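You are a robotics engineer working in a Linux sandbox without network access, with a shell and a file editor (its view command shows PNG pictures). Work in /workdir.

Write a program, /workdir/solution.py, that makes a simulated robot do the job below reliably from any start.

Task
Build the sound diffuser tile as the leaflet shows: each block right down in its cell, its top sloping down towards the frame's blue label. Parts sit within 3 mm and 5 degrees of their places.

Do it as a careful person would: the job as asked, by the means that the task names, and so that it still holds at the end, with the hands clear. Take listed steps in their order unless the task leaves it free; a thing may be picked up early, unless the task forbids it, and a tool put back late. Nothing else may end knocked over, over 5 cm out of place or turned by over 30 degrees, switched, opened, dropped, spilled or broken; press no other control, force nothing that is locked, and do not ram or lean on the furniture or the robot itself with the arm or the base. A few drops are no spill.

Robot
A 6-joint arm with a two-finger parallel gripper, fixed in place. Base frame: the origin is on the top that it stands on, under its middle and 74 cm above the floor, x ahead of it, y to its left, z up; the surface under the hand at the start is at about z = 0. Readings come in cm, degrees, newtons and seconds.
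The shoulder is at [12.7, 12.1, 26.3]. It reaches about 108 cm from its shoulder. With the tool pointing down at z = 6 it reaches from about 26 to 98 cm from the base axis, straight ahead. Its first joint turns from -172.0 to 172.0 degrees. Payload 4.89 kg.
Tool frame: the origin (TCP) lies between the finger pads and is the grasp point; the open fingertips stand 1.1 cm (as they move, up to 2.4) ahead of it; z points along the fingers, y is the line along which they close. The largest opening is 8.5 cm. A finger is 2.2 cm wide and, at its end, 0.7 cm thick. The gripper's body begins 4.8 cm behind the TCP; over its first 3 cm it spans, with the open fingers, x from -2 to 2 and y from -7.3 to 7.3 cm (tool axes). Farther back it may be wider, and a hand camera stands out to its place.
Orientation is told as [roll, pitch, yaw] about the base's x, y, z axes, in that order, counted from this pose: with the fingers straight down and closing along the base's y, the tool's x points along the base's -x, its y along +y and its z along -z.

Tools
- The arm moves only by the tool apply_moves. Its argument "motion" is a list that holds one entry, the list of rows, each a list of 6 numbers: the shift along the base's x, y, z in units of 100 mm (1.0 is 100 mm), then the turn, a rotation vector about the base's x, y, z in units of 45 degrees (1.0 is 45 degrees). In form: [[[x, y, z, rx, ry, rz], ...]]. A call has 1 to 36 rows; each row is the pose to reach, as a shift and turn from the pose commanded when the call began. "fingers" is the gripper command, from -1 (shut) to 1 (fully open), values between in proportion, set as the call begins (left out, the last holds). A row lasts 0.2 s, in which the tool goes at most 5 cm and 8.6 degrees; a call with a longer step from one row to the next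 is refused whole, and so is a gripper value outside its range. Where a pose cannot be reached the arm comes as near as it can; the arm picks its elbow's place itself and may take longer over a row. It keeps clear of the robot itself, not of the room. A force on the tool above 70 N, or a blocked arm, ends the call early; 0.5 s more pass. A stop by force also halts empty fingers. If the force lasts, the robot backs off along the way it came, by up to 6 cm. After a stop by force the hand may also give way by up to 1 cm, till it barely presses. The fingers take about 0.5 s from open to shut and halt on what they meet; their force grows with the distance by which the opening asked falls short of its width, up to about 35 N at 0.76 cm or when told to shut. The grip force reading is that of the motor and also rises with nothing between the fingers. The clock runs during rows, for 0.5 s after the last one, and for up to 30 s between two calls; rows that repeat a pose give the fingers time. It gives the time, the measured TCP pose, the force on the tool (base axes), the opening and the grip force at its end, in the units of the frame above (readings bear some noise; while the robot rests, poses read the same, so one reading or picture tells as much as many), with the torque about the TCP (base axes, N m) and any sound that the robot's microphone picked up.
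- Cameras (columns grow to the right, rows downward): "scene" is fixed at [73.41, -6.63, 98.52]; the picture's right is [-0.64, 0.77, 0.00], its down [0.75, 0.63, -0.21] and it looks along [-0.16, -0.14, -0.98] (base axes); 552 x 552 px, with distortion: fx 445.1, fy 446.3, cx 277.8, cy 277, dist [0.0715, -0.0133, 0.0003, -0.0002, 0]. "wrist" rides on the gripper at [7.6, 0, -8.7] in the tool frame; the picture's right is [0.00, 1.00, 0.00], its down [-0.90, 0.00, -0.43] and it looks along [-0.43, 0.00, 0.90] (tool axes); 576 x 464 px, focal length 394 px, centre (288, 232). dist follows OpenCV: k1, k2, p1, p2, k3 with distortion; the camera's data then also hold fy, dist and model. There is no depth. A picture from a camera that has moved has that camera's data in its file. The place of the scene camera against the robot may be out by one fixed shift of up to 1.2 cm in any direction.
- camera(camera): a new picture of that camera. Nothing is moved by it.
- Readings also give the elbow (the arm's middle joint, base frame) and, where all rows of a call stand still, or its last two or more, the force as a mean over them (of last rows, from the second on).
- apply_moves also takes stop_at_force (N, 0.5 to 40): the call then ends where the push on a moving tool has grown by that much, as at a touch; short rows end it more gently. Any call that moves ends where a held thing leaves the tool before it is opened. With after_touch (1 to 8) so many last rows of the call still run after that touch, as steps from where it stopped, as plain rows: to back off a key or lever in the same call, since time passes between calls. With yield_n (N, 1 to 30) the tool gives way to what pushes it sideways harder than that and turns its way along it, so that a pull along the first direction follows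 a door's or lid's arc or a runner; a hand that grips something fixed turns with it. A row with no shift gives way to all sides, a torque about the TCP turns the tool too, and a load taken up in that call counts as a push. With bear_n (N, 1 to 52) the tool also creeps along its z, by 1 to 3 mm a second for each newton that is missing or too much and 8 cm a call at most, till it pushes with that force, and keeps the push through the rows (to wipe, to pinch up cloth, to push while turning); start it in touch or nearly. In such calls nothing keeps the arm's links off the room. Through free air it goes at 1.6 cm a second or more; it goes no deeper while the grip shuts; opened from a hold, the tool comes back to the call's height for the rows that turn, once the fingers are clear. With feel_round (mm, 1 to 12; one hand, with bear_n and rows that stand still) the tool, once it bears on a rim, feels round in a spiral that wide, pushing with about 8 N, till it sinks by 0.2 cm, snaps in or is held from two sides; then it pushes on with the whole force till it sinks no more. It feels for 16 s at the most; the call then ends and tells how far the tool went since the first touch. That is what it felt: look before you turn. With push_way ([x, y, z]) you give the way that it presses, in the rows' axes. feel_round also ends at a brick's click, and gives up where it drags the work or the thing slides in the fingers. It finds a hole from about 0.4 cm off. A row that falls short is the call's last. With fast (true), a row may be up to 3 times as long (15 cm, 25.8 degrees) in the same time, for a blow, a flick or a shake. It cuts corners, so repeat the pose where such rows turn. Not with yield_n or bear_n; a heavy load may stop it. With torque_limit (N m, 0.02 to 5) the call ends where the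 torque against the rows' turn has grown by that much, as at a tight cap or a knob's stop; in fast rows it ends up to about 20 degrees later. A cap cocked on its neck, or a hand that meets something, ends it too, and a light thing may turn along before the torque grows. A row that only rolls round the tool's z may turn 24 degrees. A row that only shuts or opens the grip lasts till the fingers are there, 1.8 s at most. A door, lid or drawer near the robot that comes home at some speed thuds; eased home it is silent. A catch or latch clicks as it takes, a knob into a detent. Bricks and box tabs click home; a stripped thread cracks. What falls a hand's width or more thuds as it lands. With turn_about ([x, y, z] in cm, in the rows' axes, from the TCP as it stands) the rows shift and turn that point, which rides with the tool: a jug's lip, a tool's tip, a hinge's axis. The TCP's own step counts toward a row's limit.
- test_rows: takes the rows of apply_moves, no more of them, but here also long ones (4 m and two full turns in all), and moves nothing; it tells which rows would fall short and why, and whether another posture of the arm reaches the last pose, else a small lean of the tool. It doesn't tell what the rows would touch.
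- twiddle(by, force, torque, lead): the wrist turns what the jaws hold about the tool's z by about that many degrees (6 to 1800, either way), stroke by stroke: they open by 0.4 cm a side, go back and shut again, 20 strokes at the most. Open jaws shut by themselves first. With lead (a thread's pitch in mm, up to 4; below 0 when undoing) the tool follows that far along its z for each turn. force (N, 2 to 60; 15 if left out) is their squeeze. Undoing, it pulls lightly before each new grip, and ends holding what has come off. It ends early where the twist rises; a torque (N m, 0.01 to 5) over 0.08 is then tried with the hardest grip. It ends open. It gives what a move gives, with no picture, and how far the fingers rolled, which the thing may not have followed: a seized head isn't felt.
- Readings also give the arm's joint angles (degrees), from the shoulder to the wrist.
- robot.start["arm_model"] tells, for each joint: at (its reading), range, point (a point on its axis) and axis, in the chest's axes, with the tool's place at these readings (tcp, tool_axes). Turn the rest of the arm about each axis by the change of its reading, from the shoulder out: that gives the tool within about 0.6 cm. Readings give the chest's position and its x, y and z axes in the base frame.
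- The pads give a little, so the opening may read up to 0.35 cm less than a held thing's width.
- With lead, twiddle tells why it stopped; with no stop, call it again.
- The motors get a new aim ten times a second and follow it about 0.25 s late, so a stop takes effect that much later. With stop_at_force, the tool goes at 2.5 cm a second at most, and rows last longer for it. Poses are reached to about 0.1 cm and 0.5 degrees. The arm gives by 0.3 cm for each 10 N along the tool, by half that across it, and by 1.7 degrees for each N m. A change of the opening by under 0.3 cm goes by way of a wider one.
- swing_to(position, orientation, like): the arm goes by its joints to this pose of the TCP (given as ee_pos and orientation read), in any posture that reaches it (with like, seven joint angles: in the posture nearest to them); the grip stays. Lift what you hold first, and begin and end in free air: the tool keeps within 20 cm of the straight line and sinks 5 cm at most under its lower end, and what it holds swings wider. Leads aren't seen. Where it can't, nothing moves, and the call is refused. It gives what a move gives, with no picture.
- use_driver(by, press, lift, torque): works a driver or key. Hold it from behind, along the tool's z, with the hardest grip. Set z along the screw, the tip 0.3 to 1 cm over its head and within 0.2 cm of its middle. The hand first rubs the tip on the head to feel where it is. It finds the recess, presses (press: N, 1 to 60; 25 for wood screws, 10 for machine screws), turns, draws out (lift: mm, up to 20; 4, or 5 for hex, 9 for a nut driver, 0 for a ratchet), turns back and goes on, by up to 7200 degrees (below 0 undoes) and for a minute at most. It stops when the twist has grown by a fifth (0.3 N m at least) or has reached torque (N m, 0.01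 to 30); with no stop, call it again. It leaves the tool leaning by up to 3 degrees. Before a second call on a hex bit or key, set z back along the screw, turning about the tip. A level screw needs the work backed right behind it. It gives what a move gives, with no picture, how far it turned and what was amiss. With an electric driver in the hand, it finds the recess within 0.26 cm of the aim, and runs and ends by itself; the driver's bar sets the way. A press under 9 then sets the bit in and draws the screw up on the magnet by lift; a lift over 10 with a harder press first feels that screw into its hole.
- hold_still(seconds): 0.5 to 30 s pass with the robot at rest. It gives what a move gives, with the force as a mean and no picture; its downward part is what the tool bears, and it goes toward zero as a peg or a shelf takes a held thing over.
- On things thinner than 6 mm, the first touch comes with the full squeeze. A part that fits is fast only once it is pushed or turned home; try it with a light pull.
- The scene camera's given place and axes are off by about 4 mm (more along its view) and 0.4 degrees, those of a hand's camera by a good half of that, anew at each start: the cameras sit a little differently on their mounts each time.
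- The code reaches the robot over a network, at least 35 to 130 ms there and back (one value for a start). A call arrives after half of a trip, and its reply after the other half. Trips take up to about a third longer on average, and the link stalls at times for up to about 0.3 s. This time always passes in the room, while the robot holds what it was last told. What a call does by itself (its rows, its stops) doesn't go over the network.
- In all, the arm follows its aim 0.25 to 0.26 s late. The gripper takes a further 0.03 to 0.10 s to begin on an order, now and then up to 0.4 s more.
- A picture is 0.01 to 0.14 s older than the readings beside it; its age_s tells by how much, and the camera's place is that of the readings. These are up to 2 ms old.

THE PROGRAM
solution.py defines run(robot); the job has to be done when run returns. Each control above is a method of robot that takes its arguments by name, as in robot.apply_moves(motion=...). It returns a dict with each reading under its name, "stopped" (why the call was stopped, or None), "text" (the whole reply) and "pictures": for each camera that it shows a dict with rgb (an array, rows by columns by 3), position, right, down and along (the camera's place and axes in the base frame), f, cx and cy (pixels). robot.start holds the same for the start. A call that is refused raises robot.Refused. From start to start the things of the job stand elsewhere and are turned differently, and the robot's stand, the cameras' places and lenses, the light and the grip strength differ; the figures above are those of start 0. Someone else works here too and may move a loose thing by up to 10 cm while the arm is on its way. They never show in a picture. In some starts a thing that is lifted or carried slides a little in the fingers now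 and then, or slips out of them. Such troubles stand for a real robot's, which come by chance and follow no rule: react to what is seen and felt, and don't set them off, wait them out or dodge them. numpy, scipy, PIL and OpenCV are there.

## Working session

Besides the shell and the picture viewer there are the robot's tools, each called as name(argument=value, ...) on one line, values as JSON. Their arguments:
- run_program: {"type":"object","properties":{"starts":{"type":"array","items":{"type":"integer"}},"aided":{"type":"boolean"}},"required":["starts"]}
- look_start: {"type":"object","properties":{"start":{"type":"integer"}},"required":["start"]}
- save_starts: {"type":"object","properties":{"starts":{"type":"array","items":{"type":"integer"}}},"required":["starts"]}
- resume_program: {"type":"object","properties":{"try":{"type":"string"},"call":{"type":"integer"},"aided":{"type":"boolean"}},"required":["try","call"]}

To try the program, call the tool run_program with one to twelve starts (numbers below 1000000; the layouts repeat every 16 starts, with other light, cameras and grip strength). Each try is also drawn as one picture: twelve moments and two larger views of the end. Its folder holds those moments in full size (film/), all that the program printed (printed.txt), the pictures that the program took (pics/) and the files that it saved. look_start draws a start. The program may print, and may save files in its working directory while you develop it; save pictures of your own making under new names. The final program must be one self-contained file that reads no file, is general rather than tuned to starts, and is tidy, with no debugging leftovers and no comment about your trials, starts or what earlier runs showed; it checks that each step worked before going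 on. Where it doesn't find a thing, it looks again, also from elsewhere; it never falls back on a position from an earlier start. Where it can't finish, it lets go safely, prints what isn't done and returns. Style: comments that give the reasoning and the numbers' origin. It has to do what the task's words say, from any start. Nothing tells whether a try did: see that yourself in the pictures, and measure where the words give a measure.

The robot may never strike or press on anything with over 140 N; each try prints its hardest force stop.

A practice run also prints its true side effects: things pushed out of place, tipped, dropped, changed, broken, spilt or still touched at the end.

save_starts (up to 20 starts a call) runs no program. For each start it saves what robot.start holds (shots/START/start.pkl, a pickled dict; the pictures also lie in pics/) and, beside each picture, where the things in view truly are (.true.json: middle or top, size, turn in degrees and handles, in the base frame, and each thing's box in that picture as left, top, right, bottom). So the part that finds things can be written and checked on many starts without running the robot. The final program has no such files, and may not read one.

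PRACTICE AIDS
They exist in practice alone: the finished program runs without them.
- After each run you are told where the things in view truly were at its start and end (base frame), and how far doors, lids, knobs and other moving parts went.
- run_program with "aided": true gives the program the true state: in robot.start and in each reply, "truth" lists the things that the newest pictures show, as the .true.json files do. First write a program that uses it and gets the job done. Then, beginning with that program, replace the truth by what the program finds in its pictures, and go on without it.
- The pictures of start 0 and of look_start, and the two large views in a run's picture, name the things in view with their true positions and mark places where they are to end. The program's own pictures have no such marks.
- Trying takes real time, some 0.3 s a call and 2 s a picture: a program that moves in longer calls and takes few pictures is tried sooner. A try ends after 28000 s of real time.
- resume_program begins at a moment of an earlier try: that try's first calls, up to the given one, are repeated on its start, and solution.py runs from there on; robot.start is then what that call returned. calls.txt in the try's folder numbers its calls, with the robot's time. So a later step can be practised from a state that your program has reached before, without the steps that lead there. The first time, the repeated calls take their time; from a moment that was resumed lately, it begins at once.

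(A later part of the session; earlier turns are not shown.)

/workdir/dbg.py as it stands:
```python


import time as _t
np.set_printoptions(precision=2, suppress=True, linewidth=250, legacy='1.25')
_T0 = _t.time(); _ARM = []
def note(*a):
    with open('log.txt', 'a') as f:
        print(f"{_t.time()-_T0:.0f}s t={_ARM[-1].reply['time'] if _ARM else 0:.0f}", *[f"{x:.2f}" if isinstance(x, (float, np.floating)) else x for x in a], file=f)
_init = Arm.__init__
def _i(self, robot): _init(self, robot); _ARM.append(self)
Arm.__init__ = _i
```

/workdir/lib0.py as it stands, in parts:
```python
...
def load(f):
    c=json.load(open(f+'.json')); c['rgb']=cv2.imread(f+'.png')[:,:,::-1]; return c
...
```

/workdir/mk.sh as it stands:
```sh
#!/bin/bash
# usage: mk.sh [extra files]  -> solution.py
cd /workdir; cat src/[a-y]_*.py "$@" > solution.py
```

```bash
cd /workdir && cat src/f_job.py
```

```text
# ---------------------------------------------------------------------------------------------
# The job.

class Job:
    def __init__(self, robot):
        self.arm, self.bench = Arm(robot), Bench()
        self.held = None  # the block in the fingers, with its pose in the tool's axes
        self.width = 0  # of the grip on it
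        self.taken_from = None
        self.sure = False  # whether the bench is known to be as it was last seen

    # Moving and looking.

    def hand(self):
        points = hand_points(round(self.arm.opening, 1))
        return np.vstack([points, skin(self.held.solid, 1.5)]) if self.held else points

    def lowest(self, tools):
        return put(tools, self.hand())[..., 2].min(-1)

    def travel(self, *goals):
        """Goes to the first of the goals to which there is a clear way. Down among the things it
        goes by feel, as someone may have moved one."""
        for goal in goals:
            path = route(self.arm.aim, goal, self.hand(), self.bench.solids())
            if path is not None:
                high, low = np.split(path, [1 + np.flatnonzero(self.lowest(path) > SAFE_HEIGHT - 2)[-1]])
                if not self.arm.follow(high) or (len(low) and not self.arm.follow(low, stop_at_force=10)):
                    raise Setback("the arm was stopped on its way")
                return
        raise Setback("there is no clear way")

    def look_at(self, target, distance, side):
        """A view of the hand camera; the side is told in the leaflet's axes."""
        arm, bench = self.arm, self.bench
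        options = viewpoints(target, distance, bench.leaflet[:3, :3] @ side, arm.aim, self.hand(), bench.solids())
        self.travel(*itertools.islice(options, 4))
        return arm.look()

    def look_at_tile(self):
        return [self.look_at(self.bench.frame[:3, 3] + 6 * UP, 30, (side, -0.1, 1)) for side in (0.25, -0.25)]

    def find_frame(self, views):
        """Where the frame roughly is, by its colours."""
        frame, agrees = find_marks(views, tile_marks(self.bench.placed), (0, LABEL_WIDTH / 2 - FRAME_Y, RIM), "blue")
        return frame if agrees > 0.55 else None

    def fit_frame(self, views, hidden_by=(), reaches=(6, 4, 3, 2, 2), calibrate=False):
        """Where the frame exactly is, by its edges."""
        bench = self.bench
        solids = bench.furniture + [block.solid for block in bench.loose] + list(hidden_by)
        frame, support = fit_tile(views, bench.frame, bench.placed, solids, ON_BENCH * (0.5, 0.5, 0, 0, 0, 2), reaches, calibrate)
        note("frame", support, (inverse(bench.frame) @ frame)[:2, 3], angle_between(frame, bench.frame))
        if support < 0.5:
            raise Setback("the frame is not where it was")
        bench.frame = frame

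    def get_bearings(self):
        """Finds the leaflet and the frame in the scene camera's picture. The arm is drawn in and held
        high, where it is clear of whatever stands on the bench, and swung aside if it hides them."""
        arm, bench = self.arm, self.bench
        arm.go(way_out(arm.aim, self.hand(), 38), opening=FULL_OPENING)
        swing, views = arm_shape(arm.aim[None])[0][0, 0], []
        for aside in (0, 35, -35, 70, -70):
            lookout = tools_at(np.array([[np.clip(swing + aside, -95, 95), -24, 108, 84, 90, 0]]))[0]
            arm.follow(by_joints(arm.aim, lookout))
            views.append(arm.look("scene"))
            if aside:
                views.append(arm.look())
            bench.leaflet, agrees = find_leaflet(views)
            bench.frame = self.find_frame(views)
            note("bearings", aside, agrees, bench.frame is not None)
            if agrees > 0.55 and bench.frame is not None:
                return
        raise Setback("the leaflet and the frame can't be found")

    def calibrate(self):
        """Views of the frame from several sides and distances tell how the hand camera truly sits."""
        bench = self.bench
        sides = ((34, (-0.4, -0.2, 1)), (30, (0, -0.6, 1)), (30, (0.4, 0, 1)), (25, (0, 0.15, 1)))
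        views = [self.look_at(bench.frame[:3, 3] + RIM * UP, distance, side) for distance, side in sides]
        bench.frame = self.find_frame(views)
        if bench.frame is None:
            raise Setback("the frame is not where it was")
        self.fit_frame(views, reaches=(10, 6, 4, 3, 2, 2), calibrate=True)
        if min(tile_agreement([view], bench.frame, {}) for view in views) < 0.3:
            raise Setback("the frame was moved between two views")

    def read_leaflet(self):
        bench = self.bench
        for side in ((0, -0.9, 1), (-0.5, -1.2, 1), (0.5, -0.6, 1)):
            view = self.look_at(put(bench.leaflet, [on_sheet(5, 9)])[0], 42, side)
            leaflet, agrees = find_leaflet([view])
            plan = agrees > 0.55 and read_map([view], leaflet)
            note("leaflet", agrees, leaflet[:2, 3], yaw_of(leaflet), plan and "".join(plan.get(c, "-")[0] for c in CELLS))
            if plan:
                bench.leaflet, bench.plan = leaflet, plan
                return
        raise Setback("the leaflet can't be read")

    def align_scene(self, views):
        """Puts the scene camera's place right by the frame, which the hand camera has measured."""
        bench, rough = self.bench, self.find_frame(views)
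        if rough is not None and gap_between(rough, bench.frame) < 3.5:  # its place is good to 2.5 cm
            views[0].camera.error[:3] += (bench.frame - rough)[:3, 3] @ views[0].given[:3, :3]
            fit_tile(views, bench.frame, bench.placed, bench.furniture, np.zeros(6), (3, 2, 2), calibrate=True)
        note("cameras", self.arm.cameras["wrist"].error, views[0].camera.error)

    def survey(self):
        """Looks over the whole bench for the frame and the loose blocks; from other places too, if
        some are missing."""
        bench, close, far = self.bench, [], []
        for attempt in range(3):
            nearer_end = np.copysign(30 + 8 * attempt, (inverse(bench.leaflet) @ self.arm.aim)[0, 3])
            for along in (nearer_end, 0, -nearer_end):
                stray = RANDOM.uniform(-1, 1, (2, 3)) * (1, 1, 0) * min(attempt + bench.caprice / 20, 1)
                target = put(bench.leaflet, [(along, -19, 3) + 9 * stray[0]])[0]
                close.append(self.look_at(target, 52, (0, -0.3, 1) + 0.5 * stray[1]))
                if along:  # the arm is then out of the scene camera's way
                    far.append(self.arm.look("scene"))
            bench.views, bench.loose = close + far, []
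            frame = self.find_frame(close)
            if frame is not None:
                bench.frame = frame
                self.fit_frame(close, reaches=(8, 6, 4, 3, 2, 2))
                self.align_scene(far)
                missing = bench.find_blocks()
                note("survey", missing, len(bench.clutter), [(b.kind[0], *b.middle.round(1), round(yaw_of(b.pose)), round(b.pose[2, 2], 2)) for b in bench.loose])
                if not missing or (attempt and bench.due not in missing):
                    return
        if frame is None:
            raise Setback("the frame can't be found")

    # Handling.

    def examine(self, block):
        """A close look at a block. False if it stands so differently that the grip must be planned
        anew. All views of it decide how it lies and slopes; the close one gives its exact place."""
        bench, view = self.bench, self.arm.look()
        block.views.append(view)
        where, overall = bench.block_fit(block.kind, block.views, block.middle, block).any_pose(block.middle)
        fit = bench.block_fit(block.kind, [view], block.middle, block)
        where, quality = fit.polish(where, fit.middle(where), freedom(block.kind, where), (8, 4, 3, 2, 2))
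        note("examine", block.kind, overall, quality, gap_between(where, block.pose), angle_between(where, block.pose), where[2, 2], where[2, 3])
        if min(overall, quality) < 0.62:
            raise Setback(f"a {block.kind} block is not where it was")
        as_planned = gap_between(where, block.pose) < 0.5 and angle_between(where, block.pose) < 5
        block.pose = where
        return as_planned

    def take(self, block, grip):
        arm, bench = self.arm, self.bench
        self.travel(backed_off(block.pose @ grip.pose, HOVER))
        if not self.examine(block):
            return
        tool = block.pose @ grip.pose
        arm.go(backed_off(tool, HOVER - 1), opening=grip.width + 2 * PLAY_TO_TAKE)
        if not arm.go(tool, 0.5, stop_at_force=6):
            raise Setback("the fingers met something")
        # Someone may have moved the block while the hand came down.
        fit = bench.block_fit(block.kind, [arm.look()], block.middle, block)
        where, quality = fit.polish(block.pose, pose(block.middle), ON_BENCH * (0.3, 0.3, 0, 0, 0, 2), (8, 4, 3, 2, 2))
        note("before closing", quality, gap_between(where, block.pose), (arm.tool - tool)[:3, 3])
        if quality < 0.55:
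            raise Setback(f"a {block.kind} block is not where it was")
        arm.grip(0)
        if abs(arm.opening - grip.width) > 0.5:
            raise Setback("the grip failed")
        bench.remove(block)
        self.held, self.width, self.taken_from = Block(block.kind, inverse(arm.tool) @ where), grip.width, where
        if not arm.go(raised(arm.aim, 3.5), 1.0):
            raise Setback("the block was lost in lifting it")

    @property
    def lost(self):
        return self.held is not None and abs(self.arm.opening - self.width) > 1.0

    def check_hold(self):
        """Measures how the block sits in the fingers. Gives the view."""
        view = self.arm.look()
        if self.lost:
            raise Setback("the block slipped out")
        where = view.tool @ self.held.pose
        found, quality = BlockFit(self.held.kind, [view], where[:3, 3], [], []).in_fingers(where, view.tool)
        pads = view.tool @ pose((0, 0, 1.2)); note("hold", quality, (inverse(pads) @ found @ inverse(where) @ pads)[:3, 3], angle_between(found, where))
        if quality > 0.55:
            self.held.pose = inverse(view.tool) @ found
        elif self.sure:
            raise Setback("the block in the fingers can't be made out")
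        return view

    def carried(self):
        """The held block, in the base frame."""
        return Block(self.held.kind, self.arm.tool @ self.held.pose)

    def current_grip(self):
        return Grip(inverse(self.held.pose), self.width, 0)

    def let_go(self, play):
        self.arm.grip(self.arm.opening + 2 * play)
        self.held = None
        self.arm.go(backed_off(self.arm.aim, HOVER), 1.5)

    def set_in(self, cell):
        """Lowers the held block into its cell. The cell is only 1.6 mm wider than the block, and the
        arm is good to about 1 mm, so where the block lands on the rim the hand feels round for the cell."""
        arm, bench, kind = self.arm, self.bench, self.held.kind
        tops = [FLOOR + HEIGHT[other] + RISE for at, other in bench.placed.items() if abs(np.subtract(at, cell)).max() < 2]
        above = max([RIM, *tops]) + 1.5 - FLOOR

        def seat(height=0.0):
            return raised(bench.frame @ cell_pose(cell) @ inverse(self.held.pose), height)

        def proud():
            return self.carried().pose[2, 3] - FLOOR

        self.travel(seat(above))
        for _ in range(4):
            view = self.check_hold()
            self.fit_frame([view], [self.carried().solid])
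            if not bench.fits_cell(kind, self.current_grip(), bench.frame @ cell_pose(cell), bench.solids(), 0):
                note('no fit', room(seat(), hand_points(5.5), bench.solids()), arm_shape(seat()[None])[0])
                return
            # Slowly over the last stretch, as a stop by force comes a quarter of a second late.
            start, rim = seat(above - 0.5), seat(RIM - FLOOR + 0.4)
            arm.follow([*straight(arm.aim, start, 0.5), start, *straight(start, rim, 0.5), *straight(rim, seat(-0.3), 0.25)], stop_at_force=5)
            note("  first", proud(), (inverse(bench.frame @ cell_pose(cell)) @ self.carried().pose)[:2, 3], arm.force)
            for feeling in ({}, {"feel_round": 4}):
                if 0.25 < proud() < RIM - FLOOR + 0.3 and not self.lost:
                    arm.follow([arm.aim] * 9, bear_n=12, push_way=[0, 0, -1], **feeling)
                    note("  push", feeling, proud())
            note("in", cell, proud(), arm.force)
            if self.lost:
                raise Setback("the block slipped out")
            if proud() < 0.25:
                self.let_go(PLAY_TO_LEAVE)
                view = arm.look()
                self.fit_frame([view], [put(bench.frame @ cell_pose(cell), block_shape(kind))])
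                if not (bench.is_seated(cell, [view]) or bench.is_seated(cell, self.look_at_tile())):
                    raise Setback("the block doesn't sit right in its cell")
                bench.placed[cell] = kind
                return
            arm.go(raised(arm.aim, above - proud()), 1.0)
        raise Setback("the block doesn't go into its cell")

    def set_down(self, goal):
        """Lowers the held block till it touches the bench. Where it touches early, it has slid."""
        arm, kind = self.arm, self.held.kind
        self.travel(raised(goal @ inverse(self.held.pose), 4))
        for _ in range(3):
            self.check_hold()
            tool = goal @ inverse(self.held.pose)
            if room(tool, hand_points(self.width), []) < 0.1:
                return
            near = raised(tool, 0.8)
            arm.follow([*straight(arm.aim, near, 0.5), *straight(near, raised(tool, -0.5), 0.2)], stop_at_force=4)
            note("down", gap_between(self.carried().pose, goal), arm.force)
            if self.lost:
                raise Setback("the block slipped out")
            if gap_between(self.carried().pose, goal) < 0.6:
                self.let_go(PLAY_TO_TAKE)
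                self.bench.loose.append(Block(kind, goal))
                self.examine(self.bench.loose[-1])
                return
            arm.go(raised(arm.aim, 3), 1.0)
        raise Setback("the block doesn't reach the bench")

    def pull_frame(self):
        """Draws the frame out from the leaflet's riser by its wall, just as far as the hand needs."""
        arm, bench = self.arm, self.bench
        goal = bench.better_frame_pose()
        swept = put(straight(bench.frame, goal, 1.0), FRAME_SHAPE)
        note("pull", gap_between(goal, bench.frame), angle_between(goal, bench.frame))
        for block in bench.loose:
            if min(distance_to(solid, skin(block.solid, 1.0)).min() for solid in swept) < 0.6:
                move = bench.move_aside(block, bench.ways_to_take(block), swept)
                if not move:
                    raise Setback("a block is in the frame's way")
                self.carry_out(move)
                return
        grip = bench.wall_grip(goal)
        self.travel(raised(bench.frame @ grip, HOVER))
        self.fit_frame([arm.look()])
        arm.go(raised(bench.frame @ grip, HOVER - 1), opening=3.0)
        if not arm.go(bench.frame @ grip, 0.5, stop_at_force=6):
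            raise Setback("the fingers met something")
        self.fit_frame([arm.look()])
        arm.grip(0)
        pulled = abs(arm.opening - WALL) < 0.4 and arm.go(goal @ grip, 0.4, stop_at_force=20)
        self.let_go(0.8)
        if not pulled:
            raise Setback("the frame didn't come along")
        bench.frame = goal
        self.fit_frame([arm.look()], reaches=(12, 8, 4, 3, 2, 2))

    def carry_out(self, move):
        if not self.held:
            self.take(move.block, move.grip)
        if self.held and move.cell:
            self.set_in(move.cell)
        elif self.held:
            self.set_down(move.goal)

    def place_held(self):
        """Finds a place for a block that is still in the hand. After a setback that is the bench,
        so that it isn't carried about while the robot looks round."""
        bench = self.bench
        self.check_hold()
        block, ways = self.carried(), [self.current_grip()]
        move = self.sure and block.kind == bench.due and bench.move_to_cell(block, ways, 0)
        self.carry_out(move or bench.move_aside(block, ways) or Move(block, ways[0], self.taken_from, None))

    def inspect(self):
        """A last look at the whole tile, which also takes the hand clear of it."""
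        bench, views = self.bench, self.look_at_tile()
        self.fit_frame(views)
        for cell in list(bench.placed):
            if not bench.is_seated(cell, views):
                del bench.placed[cell]
                raise Setback("a block no longer sits right in its cell")

    def step(self):
        """Does the next thing that is needed. True when the tile is built."""
        bench = self.bench
        if self.held:
            self.place_held()
        elif not bench.plan:
            self.get_bearings()
            self.calibrate()
            self.read_leaflet()
        elif not self.sure:
            self.survey()
            self.sure = True
        elif not bench.open_cells():
            self.inspect()
            return True
        elif not bench.frame_has_room(bench.frame):
            self.pull_frame()
        else:
            self.carry_out(bench.next_move())
        return False

    def back_away(self):
        """After a setback: frees the fingers unless they hold a block, and gets them up from the work."""
        arm = self.arm
        if self.held and not self.lost:
            arm.go(way_out(arm.aim, self.hand(), 4), 1.0)
            return
        self.held = None
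        if self.lowest(arm.aim) < SAFE_HEIGHT:
            if arm.squeezing and arm.opening > 0.5:
                arm.grip(arm.opening + 2 * PLAY_TO_LEAVE)
            way = backed_off(arm.aim, np.arange(1, HOVER + 1))
            arm.follow([arm.aim, *way[reachable(way)]])
            arm.go(way_out(arm.aim, self.hand(), SAFE_HEIGHT))
        arm.grip(FULL_OPENING)

    def build(self):
        """Goes on as long as blocks keep getting into the tile. A block usually takes one step, and
        up to eight if it falls and has to be stood up again."""
        bench, steps, most = self.bench, 0, 0
        while steps < 36:
            steps += 1
            try:
                if self.step():
                    return True
            except Setback as reason:
                print(f"Looking again: {reason}.")
                note("SETBACK", reason, self.arm.reply["stopped"], self.arm.tool[:3, 3], self.arm.reply["text"][:150] if "stopped on" in str(reason) else "")
                self.sure = False
                bench.caprice += 0 if self.lost else 10
                self.back_away()
            if len(bench.placed) > most:
                steps, most, bench.caprice = 0, len(bench.placed), 0
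        return False

    def give_up(self):
        """Lowers a block that is still held till it touches, lets go and gets clear."""
        if self.held and not self.lost:
            self.arm.go(raised(self.arm.aim, -self.lowest(self.arm.aim)), 0.5, stop_at_force=4)
            self.let_go(PLAY_TO_LEAVE)
        self.back_away()


def run(robot):
    job = Job(robot)
    if job.build():
        print("The tile is built.")
        return
    job.give_up()
    bench = job.bench
    if not bench.plan:
        print("Not done: the leaflet wasn't read, so no block is set in.")
    for row, column in bench.open_cells():
        print(f"Not done: the {bench.plan[row, column]} block in row {row + 1}, column {column + 1} of the map.")
    if bench.plan and not bench.open_cells():
        print("Not done: the last check of the tile.")
```

```bash
cd /workdir && ./mk.sh dbg.py && python -c "import solution" && ls runs | tail -5 && cat ed.py mont.py && cat dev.py
```

```text
011_start3
011_start5
011_start6
012_start3
013_start3
def sub(p,*pairs):
    p='/workdir/src/'+p; s=open(p).read()
    for a,b in pairs:
        assert a in s,(p,a); s=s.replace(a,b)
    open(p,'w').write(s)
import sys,cv2,numpy as np
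out=sys.argv[1]; cols=int(sys.argv[2]); s=float(sys.argv[3]); fs=sys.argv[4:]
ims=[cv2.resize(cv2.imread(f),None,fx=s,fy=s,interpolation=cv2.INTER_CUBIC if s>1 else cv2.INTER_AREA) for f in fs]
h=max(i.shape[0] for i in ims);w=max(i.shape[1] for i in ims)
ims=[cv2.putText(np.ascontiguousarray(np.pad(i,((0,h-i.shape[0]),(0,w-i.shape[1]),(0,0)))),f.split('/')[-1][:-4],(2,12),0,.45,(255,0,255),1) for i,f in zip(ims,fs)]
while len(ims)%cols: ims.append(ims[0]*0)
cv2.imwrite(out,np.vstack([np.hstack(ims[i:i+cols]) for i in range(0,len(ims),cols)]))
import glob,pickle,json,time,sys
import numpy as np
np.set_printoptions(precision=2,suppress=True,linewidth=200)
for f in sorted(glob.glob('/workdir/src/[a-y]_*.py')): exec(compile(open(f).read(),f,'exec'))
KN={'short':'yellow','medium':'teal','tall':'white','tallest':'red'}
def tool_of(r): return pose(r['ee_pos'],Rotation.from_euler('xyz',r['orientation'],degrees=True).as_rotvec(degrees=True))@TOOL_DOWN
COL={'yellow':(255,230,0),'teal':(0,220,220),'white':(255,255,255),'red':(255,0,0),'blue':(0,0,255),'dark':(150,0,150),'wood':(70,50,20)}
def classes(v):
    o=sum(v.colour[k][...,None]*np.array(c) for k,c in COL.items())+(1-v.open)[...,None]*np.array([0,90,0])
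    return np.clip(o,0,255).astype(np.uint8)
def wire(im,v,solid,c=(255,0,255),s=1):
    p=v.project(solid)
    if p.min()<=-5000: return
    for a,b in EDGES: cv2.line(im,tuple(np.round(((p[a]+.5)*s-.5)*16).astype(int)),tuple(np.round(((p[b]+.5)*s-.5)*16).astype(int)),c,1,cv2.LINE_AA,4)
def save(ims,cols,s=1,f='/workdir/v/a.png'):
    h=max(i.shape[0] for i in ims);w=max(i.shape[1] for i in ims)
    ims=[np.pad(np.clip(i,0,255).astype(np.uint8),((0,h-i.shape[0]),(0,w-i.shape[1]),(0,0))) for i in ims]
    while len(ims)%cols: ims.append(ims[0]*0)
    o=np.vstack([np.hstack(ims[i:i+cols]) for i in range(0,len(ims),cols)])
    cv2.imwrite(f,cv2.resize(o,None,fx=s,fy=s,interpolation=cv2.INTER_AREA)[:,:,::-1])
def things(s):
    T={}
    for c in ('scene','wrist'):
        for t in json.load(open(f'/workdir/shots/{s}/pics/000_{c}.true.json'))['things']: T[(t['name'],tuple(t['centre']))]=t
    return list(T.values())
def true_frame(T):
    f=[t for t in T if t['name']=='diffuser frame']
    return flat_pose(f[0]['centre'][0],f[0]['centre'][1],f[0]['yaw']) if f else None
def true_blocks(T): return [Block(KN[t['name'].split()[0]],flat_pose(t['centre'][0],t['centre'][1],t['yaw'])) for t in T if t['name'].endswith('diffuser block')]
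def tones(v):
    logs=np.log(v.image+4); tone=np.dstack([logs[...,0]-logs[...,1],logs[...,1]-logs[...,2],logs[...,1]])
    return (tone-v.camera.wood).astype(np.float32)
def start_view(s,c='scene'):
    d=pickle.load(open(f'/workdir/shots/{s}/start.pkl','rb')); return View(d['pictures'][c],Camera(.9),tool_of(d),8.5,c=='wrist')
def log_views(s):
    L=pickle.load(open(f'/workdir/runs/004_start{s}/log.pkl','rb')); cams={'scene':Camera(.9),'wrist':Camera(.3)}; V=[]; T={}
    for r in L[1:]:
        n=list(r['pictures'])[0]; v=View(r['pictures'][n],cams[n],tool_of(r['arm']),8.5,n=='wrist'); v.tag=r['tag']; V.append(v)
        for t in r['truth']: T[(t['name'],tuple(t['centre']))]=t
    return V,list(T.values())
def pic_view(png,cam,opening=8.5,tool=None):
    d=json.load(open(png[:-4]+'.json')); d['rgb']=cv2.imread(png)[:,:,::-1]
    return View(d,cam,tool,opening,'wrist' in png)
def note(*a): pass
PLAN={c:{'w':'white','y':'yellow','r':'red','t':'teal'}[k] for c,k in zip(CELLS,'wyrt-rtwtyw-') if k!='-'}
import re
def all_things(s): return list({(t['name'],tuple(np.round(t['centre'],0))):t for t in things(s%16)+things(s%16+16)}.values())
def run_cam(run):
    l=[l for l in open(f'/workdir/runs/{run}/log.txt') if ' cameras ' in l][0]; a,b=re.findall(r'\[([^\]]*)\]',l)
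    w,s=Camera(.3),Camera(.9); w.error=np.array(a.split(),float); s.error=np.array(b.split(),float); return w,s
def run_views(run,name='wrist'):
    cam=run_cam(run)[name!='wrist']
    for f in sorted(glob.glob(f'/workdir/runs/{run}/pics/*_{name}.png')):
        v=pic_view(f,cam,6.5); v.tag=f.split('/')[-1][:3]; yield v
def surveys(run):
    """groups of survey views (wrist+scene) of a run"""
    w,s=run_cam(run); out=[]; cur=[]; last=None
    fs=sorted(glob.glob(f'/workdir/runs/{run}/pics/*.png'))
    for f in fs[3:]:
        if 'wrist' in f:
            v=pic_view(f,w,8.5); last=v
            if v.given[2,3]>40 and int(f.split('/')[-1][:3])>19: cur.append(v)
            else: cur=[]
        elif cur: v=pic_view(f,s,8.5,last.tool); cur.append(v)
        v.tag=f.split('/')[-1][:3]
        if len(cur)==5: out.append(cur); cur=[]
    return out
```

run_program(starts=[3,0])

```text
start 3: the program crashed; ended at 5 s after 3 calls; force stops 0; side effects: none; picture: runs/014_start3/film.png
truly, at the start (base frame, cm): diffuser frame middle [14.2, -57.0, 1.3], turned 137.0 degrees; short diffuser block middle [32.7, -41.3, 2.3], turned -113.0 degrees; short diffuser block middle [10.4, -30.5, 2.3], turned 104.0 degrees; medium diffuser block middle [24.1, -31.8, 3.5], turned -51.0 degrees; medium diffuser block middle [42.3, -65.6, 3.5], turned 0.0 degrees; medium diffuser block middle [4.0, -35.0, 3.5], turned 58.0 degrees; tall diffuser block middle [27.3, -65.9, 4.8], turned 134.0 degrees; tall diffuser block middle [-10.1, -27.3, 4.8], turned 17.0 degrees; tall diffuser block middle [31.8, -71.9, 4.8], turned 36.0 degrees; tallest diffuser block middle [-6.7, -44.8, 6.0], turned 108.0 degrees; tallest diffuser block middle [32.3, -80.8, 6.0],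 turned -38.0 degrees; leaflet middle [-2.2, -71.5, 20.3], turned 135.0 degrees
truly, at the end (base frame, cm): diffuser frame middle [14.2, -57.0, 1.3], turned 137.0 degrees; short diffuser block middle [32.7, -41.3, 2.3], turned -113.0 degrees; short diffuser block middle [10.4, -30.5, 2.3], turned 104.0 degrees; medium diffuser block middle [24.1, -31.8, 3.5], turned -51.0 degrees; medium diffuser block middle [42.3, -65.6, 3.5], turned 0.0 degrees; medium diffuser block middle [4.0, -35.0, 3.5], turned 58.0 degrees; tall diffuser block middle [27.3, -65.9, 4.8], turned 134.0 degrees; tall diffuser block middle [-10.1, -27.3, 4.8], turned 17.0 degrees; tall diffuser block middle [31.8, -71.9, 4.8], turned 36.0 degrees; tallest diffuser block middle [-6.7, -44.8, 6.0], turned 108.0 degrees; tallest diffuser block middle [32.3, -80.8, 6.0], turned -38.0 degrees
Traceback (most recent call last):
  File "solution.py", line 1591, in run
    if job.build():
       ~~~~~~~~~^^
  File "solution.py", line 1569, in build
    if self.step():
       ~~~~~~~~~^^
  File "solution.py", line 1532, in step
    self.get_bearings()
    ~~~~~~~~~~~~~~~~~^^
  File "solution.py", line 1271, in get_bearings
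    views.append(arm.look("scene"))
                 ~~~~~~~~^^^^^^^^^
  File "solution.py", line 891, in look
    self._read(reply)
    ~~~~~~~~~~^^^^^^^
  File "solution.py", line 854, in _read
    turn = Rotation.from_euler("xyz", reply["orientation"], degrees=True).as_rotvec(degrees=True)
                                      ~~~~~^^^^^^^^^^^^^^^
KeyError: 'orientation'

start 0: the program crashed; ended at 3 s after 3 calls; force stops 0; side effects: none; picture: runs/014_start0/film.png
truly, at the start (base frame, cm): diffuser frame middle [61.9, -28.7, 1.3], turned 178.0 degrees; short diffuser block middle [81.6, -28.3, 2.3], turned -55.0 degrees; medium diffuser block middle [46.2, -17.1, 3.5], turned 7.0 degrees; medium diffuser block middle [77.6, -12.1, 3.5], turned 60.0 degrees; medium diffuser block middle [45.9, -42.9, 3.5], turned 83.0 degrees; tall diffuser block middle [80.0, -42.1, 4.8], turned -92.0 degrees; tall diffuser block middle [24.5, -27.3, 4.8], turned 172.0 degrees; tall diffuser block middle [90.3, -33.4, 4.8], turned -40.0 degrees; tallest diffuser block middle [34.1, -31.4, 6.0], turned 173.0 degrees; tallest diffuser block middle [92.3, -23.9, 6.0], turned 81.0 degrees
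truly, at the end (base frame, cm): diffuser frame middle [61.9, -28.7, 1.3], turned 178.0 degrees; short diffuser block middle [81.6, -28.3, 2.3], turned -55.0 degrees; short diffuser block middle [33.1, -18.1, 2.3], turned -162.0 degrees; medium diffuser block middle [46.2, -17.1, 3.5], turned 7.0 degrees; medium diffuser block middle [77.6, -12.1, 3.5], turned 60.0 degrees; medium diffuser block middle [45.9, -42.9, 3.5], turned 83.0 degrees; tall diffuser block middle [80.0, -42.1, 4.8], turned -92.0 degrees; tall diffuser block middle [24.5, -27.3, 4.8], turned 172.0 degrees; tall diffuser block middle [90.3, -33.4, 4.8], turned -40.0 degrees; tallest diffuser block middle [34.1, -31.4, 6.0], turned 173.0 degrees; tallest diffuser block middle [92.3, -23.9, 6.0], turned 81.0 degrees
Traceback (most recent call last):
  File "solution.py", line 1591, in run
    if job.build():
       ~~~~~~~~~^^
  File "solution.py", line 1569, in build
    if self.step():
       ~~~~~~~~~^^
  File "solution.py", line 1532, in step
    self.get_bearings()
    ~~~~~~~~~~~~~~~~~^^
  File "solution.py", line 1271, in get_bearings
    views.append(arm.look("scene"))
                 ~~~~~~~~^^^^^^^^^
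  File "solution.py", line 891, in look
    self._read(reply)
    ~~~~~~~~~~^^^^^^^
  File "solution.py", line 854, in _read
    turn = Rotation.from_euler("xyz", reply["orientation"], degrees=True).as_rotvec(degrees=True)
                                      ~~~~~^^^^^^^^^^^^^^^
KeyError: 'orientation'
```

```bash
cd /workdir && python - <<'E'
import pickle
L=pickle.load(open('runs/004_start3/log.pkl','rb'))
r=L[1]; print(r.keys()); print(r['text'] if 'text' in r else ''); print({k:v for k,v in r['pictures'][list(r['pictures'])[0]].items() if k!='rgb'}); print(r['arm'].keys()); print(r['arm']['text'])
E
grep -n "def look" -A6 src_v1/d_arm.py
```

```text
dict_keys(['stopped', 'text', 'taken', 'truth', 'pictures', 'arm', 'tag'])
taken
{'position': array([  1.62, -35.67,  48.93]), 'right': array([0.8908, 0.449 , 0.0707]), 'down': array([ 0.3961, -0.8431,  0.3637]), 'along': array([ 0.2229, -0.2959, -0.9289]), 'f': 393.9, 'cx': 288.0, 'cy': 232.0, 'age_s': 0.038}
dict_keys(['stopped', 'text', 'time', 'ee_pos', 'orientation', 'contact_force', 'ft_torque', 'gripper_width', 'grasp_force', 'joint angles', 'elbow', 'out of reach, approached as far as the arm can', "joints allow a turn about the tool's z of", 'chest position', 'chest axes', 'truth', 'pictures'])
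time: 4.2
ee_pos: [5.32, -41.57, 39.78]
orientation: [4.0, 4.1, -63.1]
contact_force: [0.3, 0.2, 0.4]
ft_torque: [0.02, -0.03, -0.02]
gripper_width: 8.53
grasp_force: 0.1
joint angles: [-109.6, -9.8, 0.0, 104.7, 89.2, 90.2, -46.4]
elbow: [9.32, 6.8, 68.27]
out of reach, approached as far as the arm can: row 9 (row 9: the arm would meet the robot's body; short by 0.4 cm and 2.0 degrees)
joints allow a turn about the tool's z of: [220.0, -120.0]
chest position: [0.03, 0.0, 26.33]
chest axes: [[1.0, 0.0, 0.0], [0.0, 1.0, 0.0], [0.0, 0.0, 1.0]]
45:    def look(self, name="wrist", covered=()):
46-        picture = self.robot.camera(camera=name)["pictures"][name]
47-        return View(picture, self.cameras[name], self.tool, self.opening, name == "wrist", covered)
```

run_program(starts=[3,0])

```text
start 3: the program ran to its end; ended at 304 s after 220 calls; force stops 0; side effects: none; picture: runs/015_start3/film.png
truly, at the start (base frame, cm): diffuser frame middle [14.2, -57.0, 1.3], turned 137.0 degrees; short diffuser block middle [32.7, -41.3, 2.3], turned -113.0 degrees; short diffuser block middle [10.4, -30.5, 2.3], turned 104.0 degrees; medium diffuser block middle [24.1, -31.8, 3.5], turned -51.0 degrees; medium diffuser block middle [42.3, -65.6, 3.5], turned 0.0 degrees; medium diffuser block middle [4.0, -35.0, 3.5], turned 58.0 degrees; tall diffuser block middle [27.3, -65.9, 4.8], turned 134.0 degrees; tall diffuser block middle [-10.1, -27.3, 4.8], turned 17.0 degrees; tall diffuser block middle [31.8, -71.9, 4.8], turned 36.0 degrees; tallest diffuser block middle [-6.7, -44.8, 6.0], turned 108.0 degrees; tallest diffuser block middle [32.3, -80.8, 6.0], turned -38.0 degrees; leaflet middle [-2.2, -71.5, 20.3], turned 135.0 degrees
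truly, at the end (base frame, cm): diffuser frame middle [14.2, -57.0, 1.3], turned 137.0 degrees; short diffuser block middle [19.4, -55.1, 3.4], turned 137.0 degrees; short diffuser block middle [12.7, -62.2, 3.4], turned 137.0 degrees; medium diffuser block middle [24.1, -31.8, 3.5], turned -51.0 degrees; medium diffuser block middle [42.3, -65.6, 3.5], turned 0.0 degrees; medium diffuser block middle [6.7, -40.4, 3.5], turned 63.0 degrees; tall diffuser block middle [27.3, -65.9, 4.8], turned 134.0 degrees; tall diffuser block middle [-10.1, -27.3, 4.8], turned 17.0 degrees; tall diffuser block middle [31.8, -71.9, 4.8], turned 36.0 degrees; tallest diffuser block middle [-6.7, -44.8, 6.0], turned 108.0 degrees; tallest diffuser block middle [32.3, -80.8, 6.0], turned -38.0 degrees; leaflet middle [-2.2, -71.5, 20.3], turned 135.0 degrees; output valve middle [-16.0, -18.0, 5.5], turned 135.0 degrees; valve shield middle [-22.5, -23.5, 2.7], turned -45.0 degrees; valve shield middle [-27.4, -18.5, 2.7], turned -45.0 degrees
Looking again: there is no clear way.
Looking again: the block was lost in lifting it.
Looking again: the block was lost in lifting it.
Looking again: there is no clear way.
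Looking again: the arm was stopped on its way.
Looking again: there is no clear way.
Looking again: the arm was stopped on its way.
Looking again: the arm was stopped on its way.
Looking again: there is no clear way.
Looking again: the arm was stopped on its way.
Looking again: there is no clear way.
Looking again: the arm was stopped on its way.
Looking again: the arm was stopped on its way.
Looking again: the arm was stopped on its way.
Looking again: the arm was stopped on its way.
Looking again: the arm was stopped on its way.
Looking again: the arm was stopped on its way.
Looking again: the arm was stopped on its way.
Looking again: the arm was stopped on its way.
Looking again: there is no clear way.
Looking again: the arm was stopped on its way.
Looking again: there is no clear way.
Looking again: there is no clear way.
Looking again: the arm was stopped on its way.
Looking again: there is no clear way.
Looking again: the arm was stopped on its way.
Looking again: the arm was stopped on its way.
Looking again: the arm was stopped on its way.
Looking again: there is no clear way.
Looking again: the arm was stopped on its way.
Looking again: the arm was stopped on its way.
Looking again: the arm was stopped on its way.
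Looking again: the arm was stopped on its way.
Looking again: the arm was stopped on its way.
Looking again: there is no clear way.
Looking again: the arm was stopped on its way.
Looking again: the arm was stopped on its way.
Looking again: the arm was stopped on its way.
Not done: the teal block in row 1, column 4 of the map.
Not done: the teal block in row 2, column 3 of the map.
Not done: the teal block in row 3, column 1 of the map.
Not done: the white block in row 1, column 1 of the map.
Not done: the white block in row 2, column 4 of the map.
Not done: the white block in row 3, column 3 of the map.
Not done: the red block in row 1, column 3 of the map.
Not done: the red block in row 2, column 2 of the map.

start 0: the program ran to its end; ended at 1909 s after 1120 calls; force stops 0; side effects: none; picture: runs/015_start0/film.png
truly, at the start (base frame, cm): diffuser frame middle [61.9, -28.7, 1.3], turned 178.0 degrees; short diffuser block middle [81.6, -28.3, 2.3], turned -55.0 degrees; medium diffuser block middle [46.2, -17.1, 3.5], turned 7.0 degrees; medium diffuser block middle [77.6, -12.1, 3.5], turned 60.0 degrees; medium diffuser block middle [45.9, -42.9, 3.5], turned 83.0 degrees; tall diffuser block middle [80.0, -42.1, 4.8], turned -92.0 degrees; tall diffuser block middle [24.5, -27.3, 4.8], turned 172.0 degrees; tall diffuser block middle [90.3, -33.4, 4.8], turned -40.0 degrees; tallest diffuser block middle [34.1, -31.4, 6.0], turned 173.0 degrees; tallest diffuser block middle [92.3, -23.9, 6.0], turned 81.0 degrees
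truly, at the end (base frame, cm): diffuser frame middle [61.9, -28.5, 1.3], turned 178.0 degrees; short diffuser block middle [64.2, -33.5, 3.4], turned 178.0 degrees; short diffuser block middle [64.6, -23.7, 3.4], turned 178.0 degrees; medium diffuser block middle [54.4, -33.1, 4.6], turned 178.0 degrees; medium diffuser block middle [59.5, -28.5, 4.6], turned 178.0 degrees; medium diffuser block middle [69.4, -23.9, 4.6], turned 177.0 degrees; tall diffuser block middle [69.1, -33.7, 5.9], turned 178.0 degrees; tall diffuser block middle [54.6, -28.2, 5.9], turned 178.0 degrees; tall diffuser block middle [59.7, -23.5, 5.9], turned 178.0 degrees; tallest diffuser block middle [59.3, -33.3, 7.1], turned 178.0 degrees; tallest diffuser block middle [64.4, -28.6, 7.1], turned 178.0 degrees
Looking again: the arm was stopped on its way.
Looking again: the fingers met something.
Looking again: a white block is not where it was.
Looking again: a block no longer sits right in its cell.
Looking again: the frame can't be found.
Looking again: the frame can't be found.
Looking again: the frame can't be found.
Looking again: the frame can't be found.
Looking again: the frame can't be found.
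Looking again: the frame can't be found.
Looking again: the frame can't be found.
Looking again: the frame can't be found.
Looking again: no yellow block can be gripped.
Looking again: the frame can't be found.
Looking again: the frame can't be found.
Looking again: the frame can't be found.
Looking again: the frame can't be found.
Looking again: the frame can't be found.
Looking again: the frame can't be found.
Looking again: the frame can't be found.
Looking again: the frame can't be found.
Looking again: the frame can't be found.
Looking again: the frame can't be found.
Looking again: the frame can't be found.
Looking again: the frame can't be found.
Looking again: the frame can't be found.
Looking again: no yellow block can be gripped.
Looking again: the frame can't be found.
Looking again: the frame can't be found.
Looking again: the frame can't be found.
Looking again: the frame can't be found.
Looking again: the frame can't be found.
Looking again: the frame can't be found.
Looking again: the arm was stopped on its way.
Looking again: the frame can't be found.
Looking again: the frame can't be found.
Looking again: the frame can't be found.
Not done: the yellow block in row 1, column 2 of the map.
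```

```bash
cd /workdir; cut -c1-330 runs/015_start3/log.txt | head -70
```

```text
4s t=5 bearings 0 0.61 True
16s t=21 frame 0.88 [-0.21 -0.14] 0.59
21s t=28 leaflet 0.72 [  4.36 -64.42] 135.80 wyrt-rtwtyw-
21s t=28 SETBACK there is no clear way None [  6.6  -54.92  43.53] 
33s t=41 frame 0.84 [-0.29  0.04] 0.40
33s t=41 cameras [-0.04 -0.25 -0.34 -0.15 -0.48  0.19] [-0.36 -0.04  0.26 -0.35  0.09 -0.01]
37s t=41 survey [] 5 [('r', 32.2, -80.8, 5.6, -38, 1.0), ('r', -6.7, -44.8, 5.6, 108, 1.0), ('t', 42.3, -65.6, 3.1, 0, 1.0), ('t', 24.0, -31.8, 3.1, -51, 1.0), ('t', 3.9, -35.0, 3.1, 57, 1.0), ('y', 32.7, -41.3, 1.8, -113, 1.0), ('y', 10.4, -30.5, 1.8, 104, 1.0), ('w', 31.7, -71.8, 4.3, 36, 1.0), ('w', 27.2, -65.9, 4.3, 133, 1.0
44s t=54 examine yellow 0.86 0.83 0.07 0.52 1.00 0.00
48s t=59 before closing 0.77 0.01 [-0.   -0.03 -0.02]
52s t=64 SETBACK the block was lost in lifting it stopped in row 5: the held thing left the tool; the commanded pose is now the measured one [ 10.33 -30.5    7.52] 
68s t=80 frame 0.78 [-0.34 -0.16] 0.29
68s t=80 cameras [-0.04 -0.25 -0.34 -0.15 -0.48  0.19] [-0.45  0.02  0.2  -0.33  0.15 -0.  ]
72s t=80 survey [] 5 [('r', 32.2, -80.7, 5.6, -37, 1.0), ('r', -6.7, -44.9, 5.6, 108, 1.0), ('t', 24.1, -31.8, 3.1, -51, 1.0), ('t', 42.4, -65.6, 3.1, 2, 1.0), ('t', 6.9, -40.5, 3.1, 62, 1.0), ('y', 32.7, -41.4, 1.8, -112, 1.0), ('y', 10.3, -30.4, 1.8, 103, 1.0), ('w', 31.8, -71.8, 4.3, 37, 1.0), ('w', 27.3, -65.9, 4.3, 134, 1.0
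80s t=94 examine yellow 0.86 0.90 0.02 1.23 1.00 0.00
85s t=99 before closing 0.83 0.04 [-0.07  0.05 -0.04]
97s t=110 hold 0.92 [ 0.01  0.08 -0.04] 0.90
97s t=110 frame 0.77 [-0.08  0.02] 0.09
103s t=115   first 0.04 [0.01 0.  ] [ 0.3 -0.4  0.5]
103s t=115 in (0, 1) 0.04 [ 0.3 -0.4  0.5]
106s t=119 frame 0.88 [-0.01 -0.02] 0.02
107s t=119 seat (0, 1) 0.84 (0.9196907, 1.0) [0.   0.01 0.14] 0.68 [0.84 0.61 0.63 0.63]
114s t=124 examine yellow 0.85 0.89 0.06 0.80 1.00 0.00
117s t=130 before closing 0.70 0.05 [-0.   -0.03  0.05]
132s t=143 hold 0.81 [-0.05 -0.02  0.1 ] 0.91
132s t=143 frame 0.73 [ 0.  -0.1] 0.04
135s t=147   first 1.16 [-0.06  0.07] [-0.1 -0.2 -1.2]
138s t=149   push {} -0.12
138s t=149 in (2, 1) -0.12 [-0.13  2.14  7.95]
142s t=153 frame 0.76 [ 0.01 -0.08] 0.09
142s t=153 seat (2, 1) 0.88 (0.87919885, 1.0) [-0.    0.    0.03] 0.61 [0.88 0.62 0.6  0.63]
148s t=159 examine teal 0.79 0.88 0.05 0.18 1.00 0.00
154s t=166 before closing 0.86 0.01 [-0.06 -0.03 -0.07]
158s t=170 SETBACK the block was lost in lifting it stopped in row 5: the held thing left the tool; the commanded pose is now the measured one [  6.93 -40.47   9.16] 
161s t=174 SETBACK there is no clear way None [  6.94 -40.53  12.85] 
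165s t=178 SETBACK the arm was stopped on its way None [  6.94 -40.53  12.85] time: 178.1
ee_pos: [6.94, -40.53, 12.85]
orientation: [0.0, 0.3, 151.9]
contact_force: [0.3, -0.2, 1.2]
ft_torque: [0.0, -0.02, -0.02]
gripper_width:
167s t=181 SETBACK there is no clear way None [  6.94 -40.53  12.85] 
170s t=185 SETBACK the arm was stopped on its way None [  6.94 -40.53  12.85] time: 185.1
ee_pos: [6.94, -40.53, 12.85]
orientation: [0.0, 0.3, 151.9]
contact_force: [0.4, -0.4, 0.0]
ft_torque: [0.02, -0.01, -0.02]
gripper_width
174s t=189 SETBACK the arm was stopped on its way None [  6.94 -40.53  12.85] time: 188.9
ee_pos: [6.94, -40.53, 12.85]
orientation: [0.0, 0.3, 151.9]
contact_force: [0.1, 0.1, 0.3]
ft_torque: [0.01, 0.0, 0.0]
gripper_width: 8.5
176s t=192 SETBACK there is no clear way None [  6.99 -40.57  13.37] 
180s t=196 SETBACK the arm was stopped on its way None [  6.99 -40.57  13.37] time: 195.8
ee_pos: [6.99, -40.57, 13.37]
orientation: [0.0, 0.3, 151.9]
contact_force: [-0.2, 0.3, 0.0]
ft_torque: [0.03, 0.0, -0.01]
gripper_width: 
182s t=199 SETBACK there is no clear way None [  6.99 -40.57  13.37] 
185s t=203 SETBACK the arm was stopped on its way None [  6.99 -40.57  13.37] time: 202.6
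ee_pos: [6.99, -40.57, 13.37]
orientation: [0.0, 0.3, 151.9]
contact_force: [-0.8, 0.3, -0.3]
ft_torque: [-0.01, 0.03, 0.01]
gripper_width
188s t=206 SETBACK the arm was stopped on its way None [  6.99 -40.57  13.37] time: 206.4
ee_pos: [6.99, -40.57, 13.37]
orientation: [0.0, 0.3, 151.9]
```

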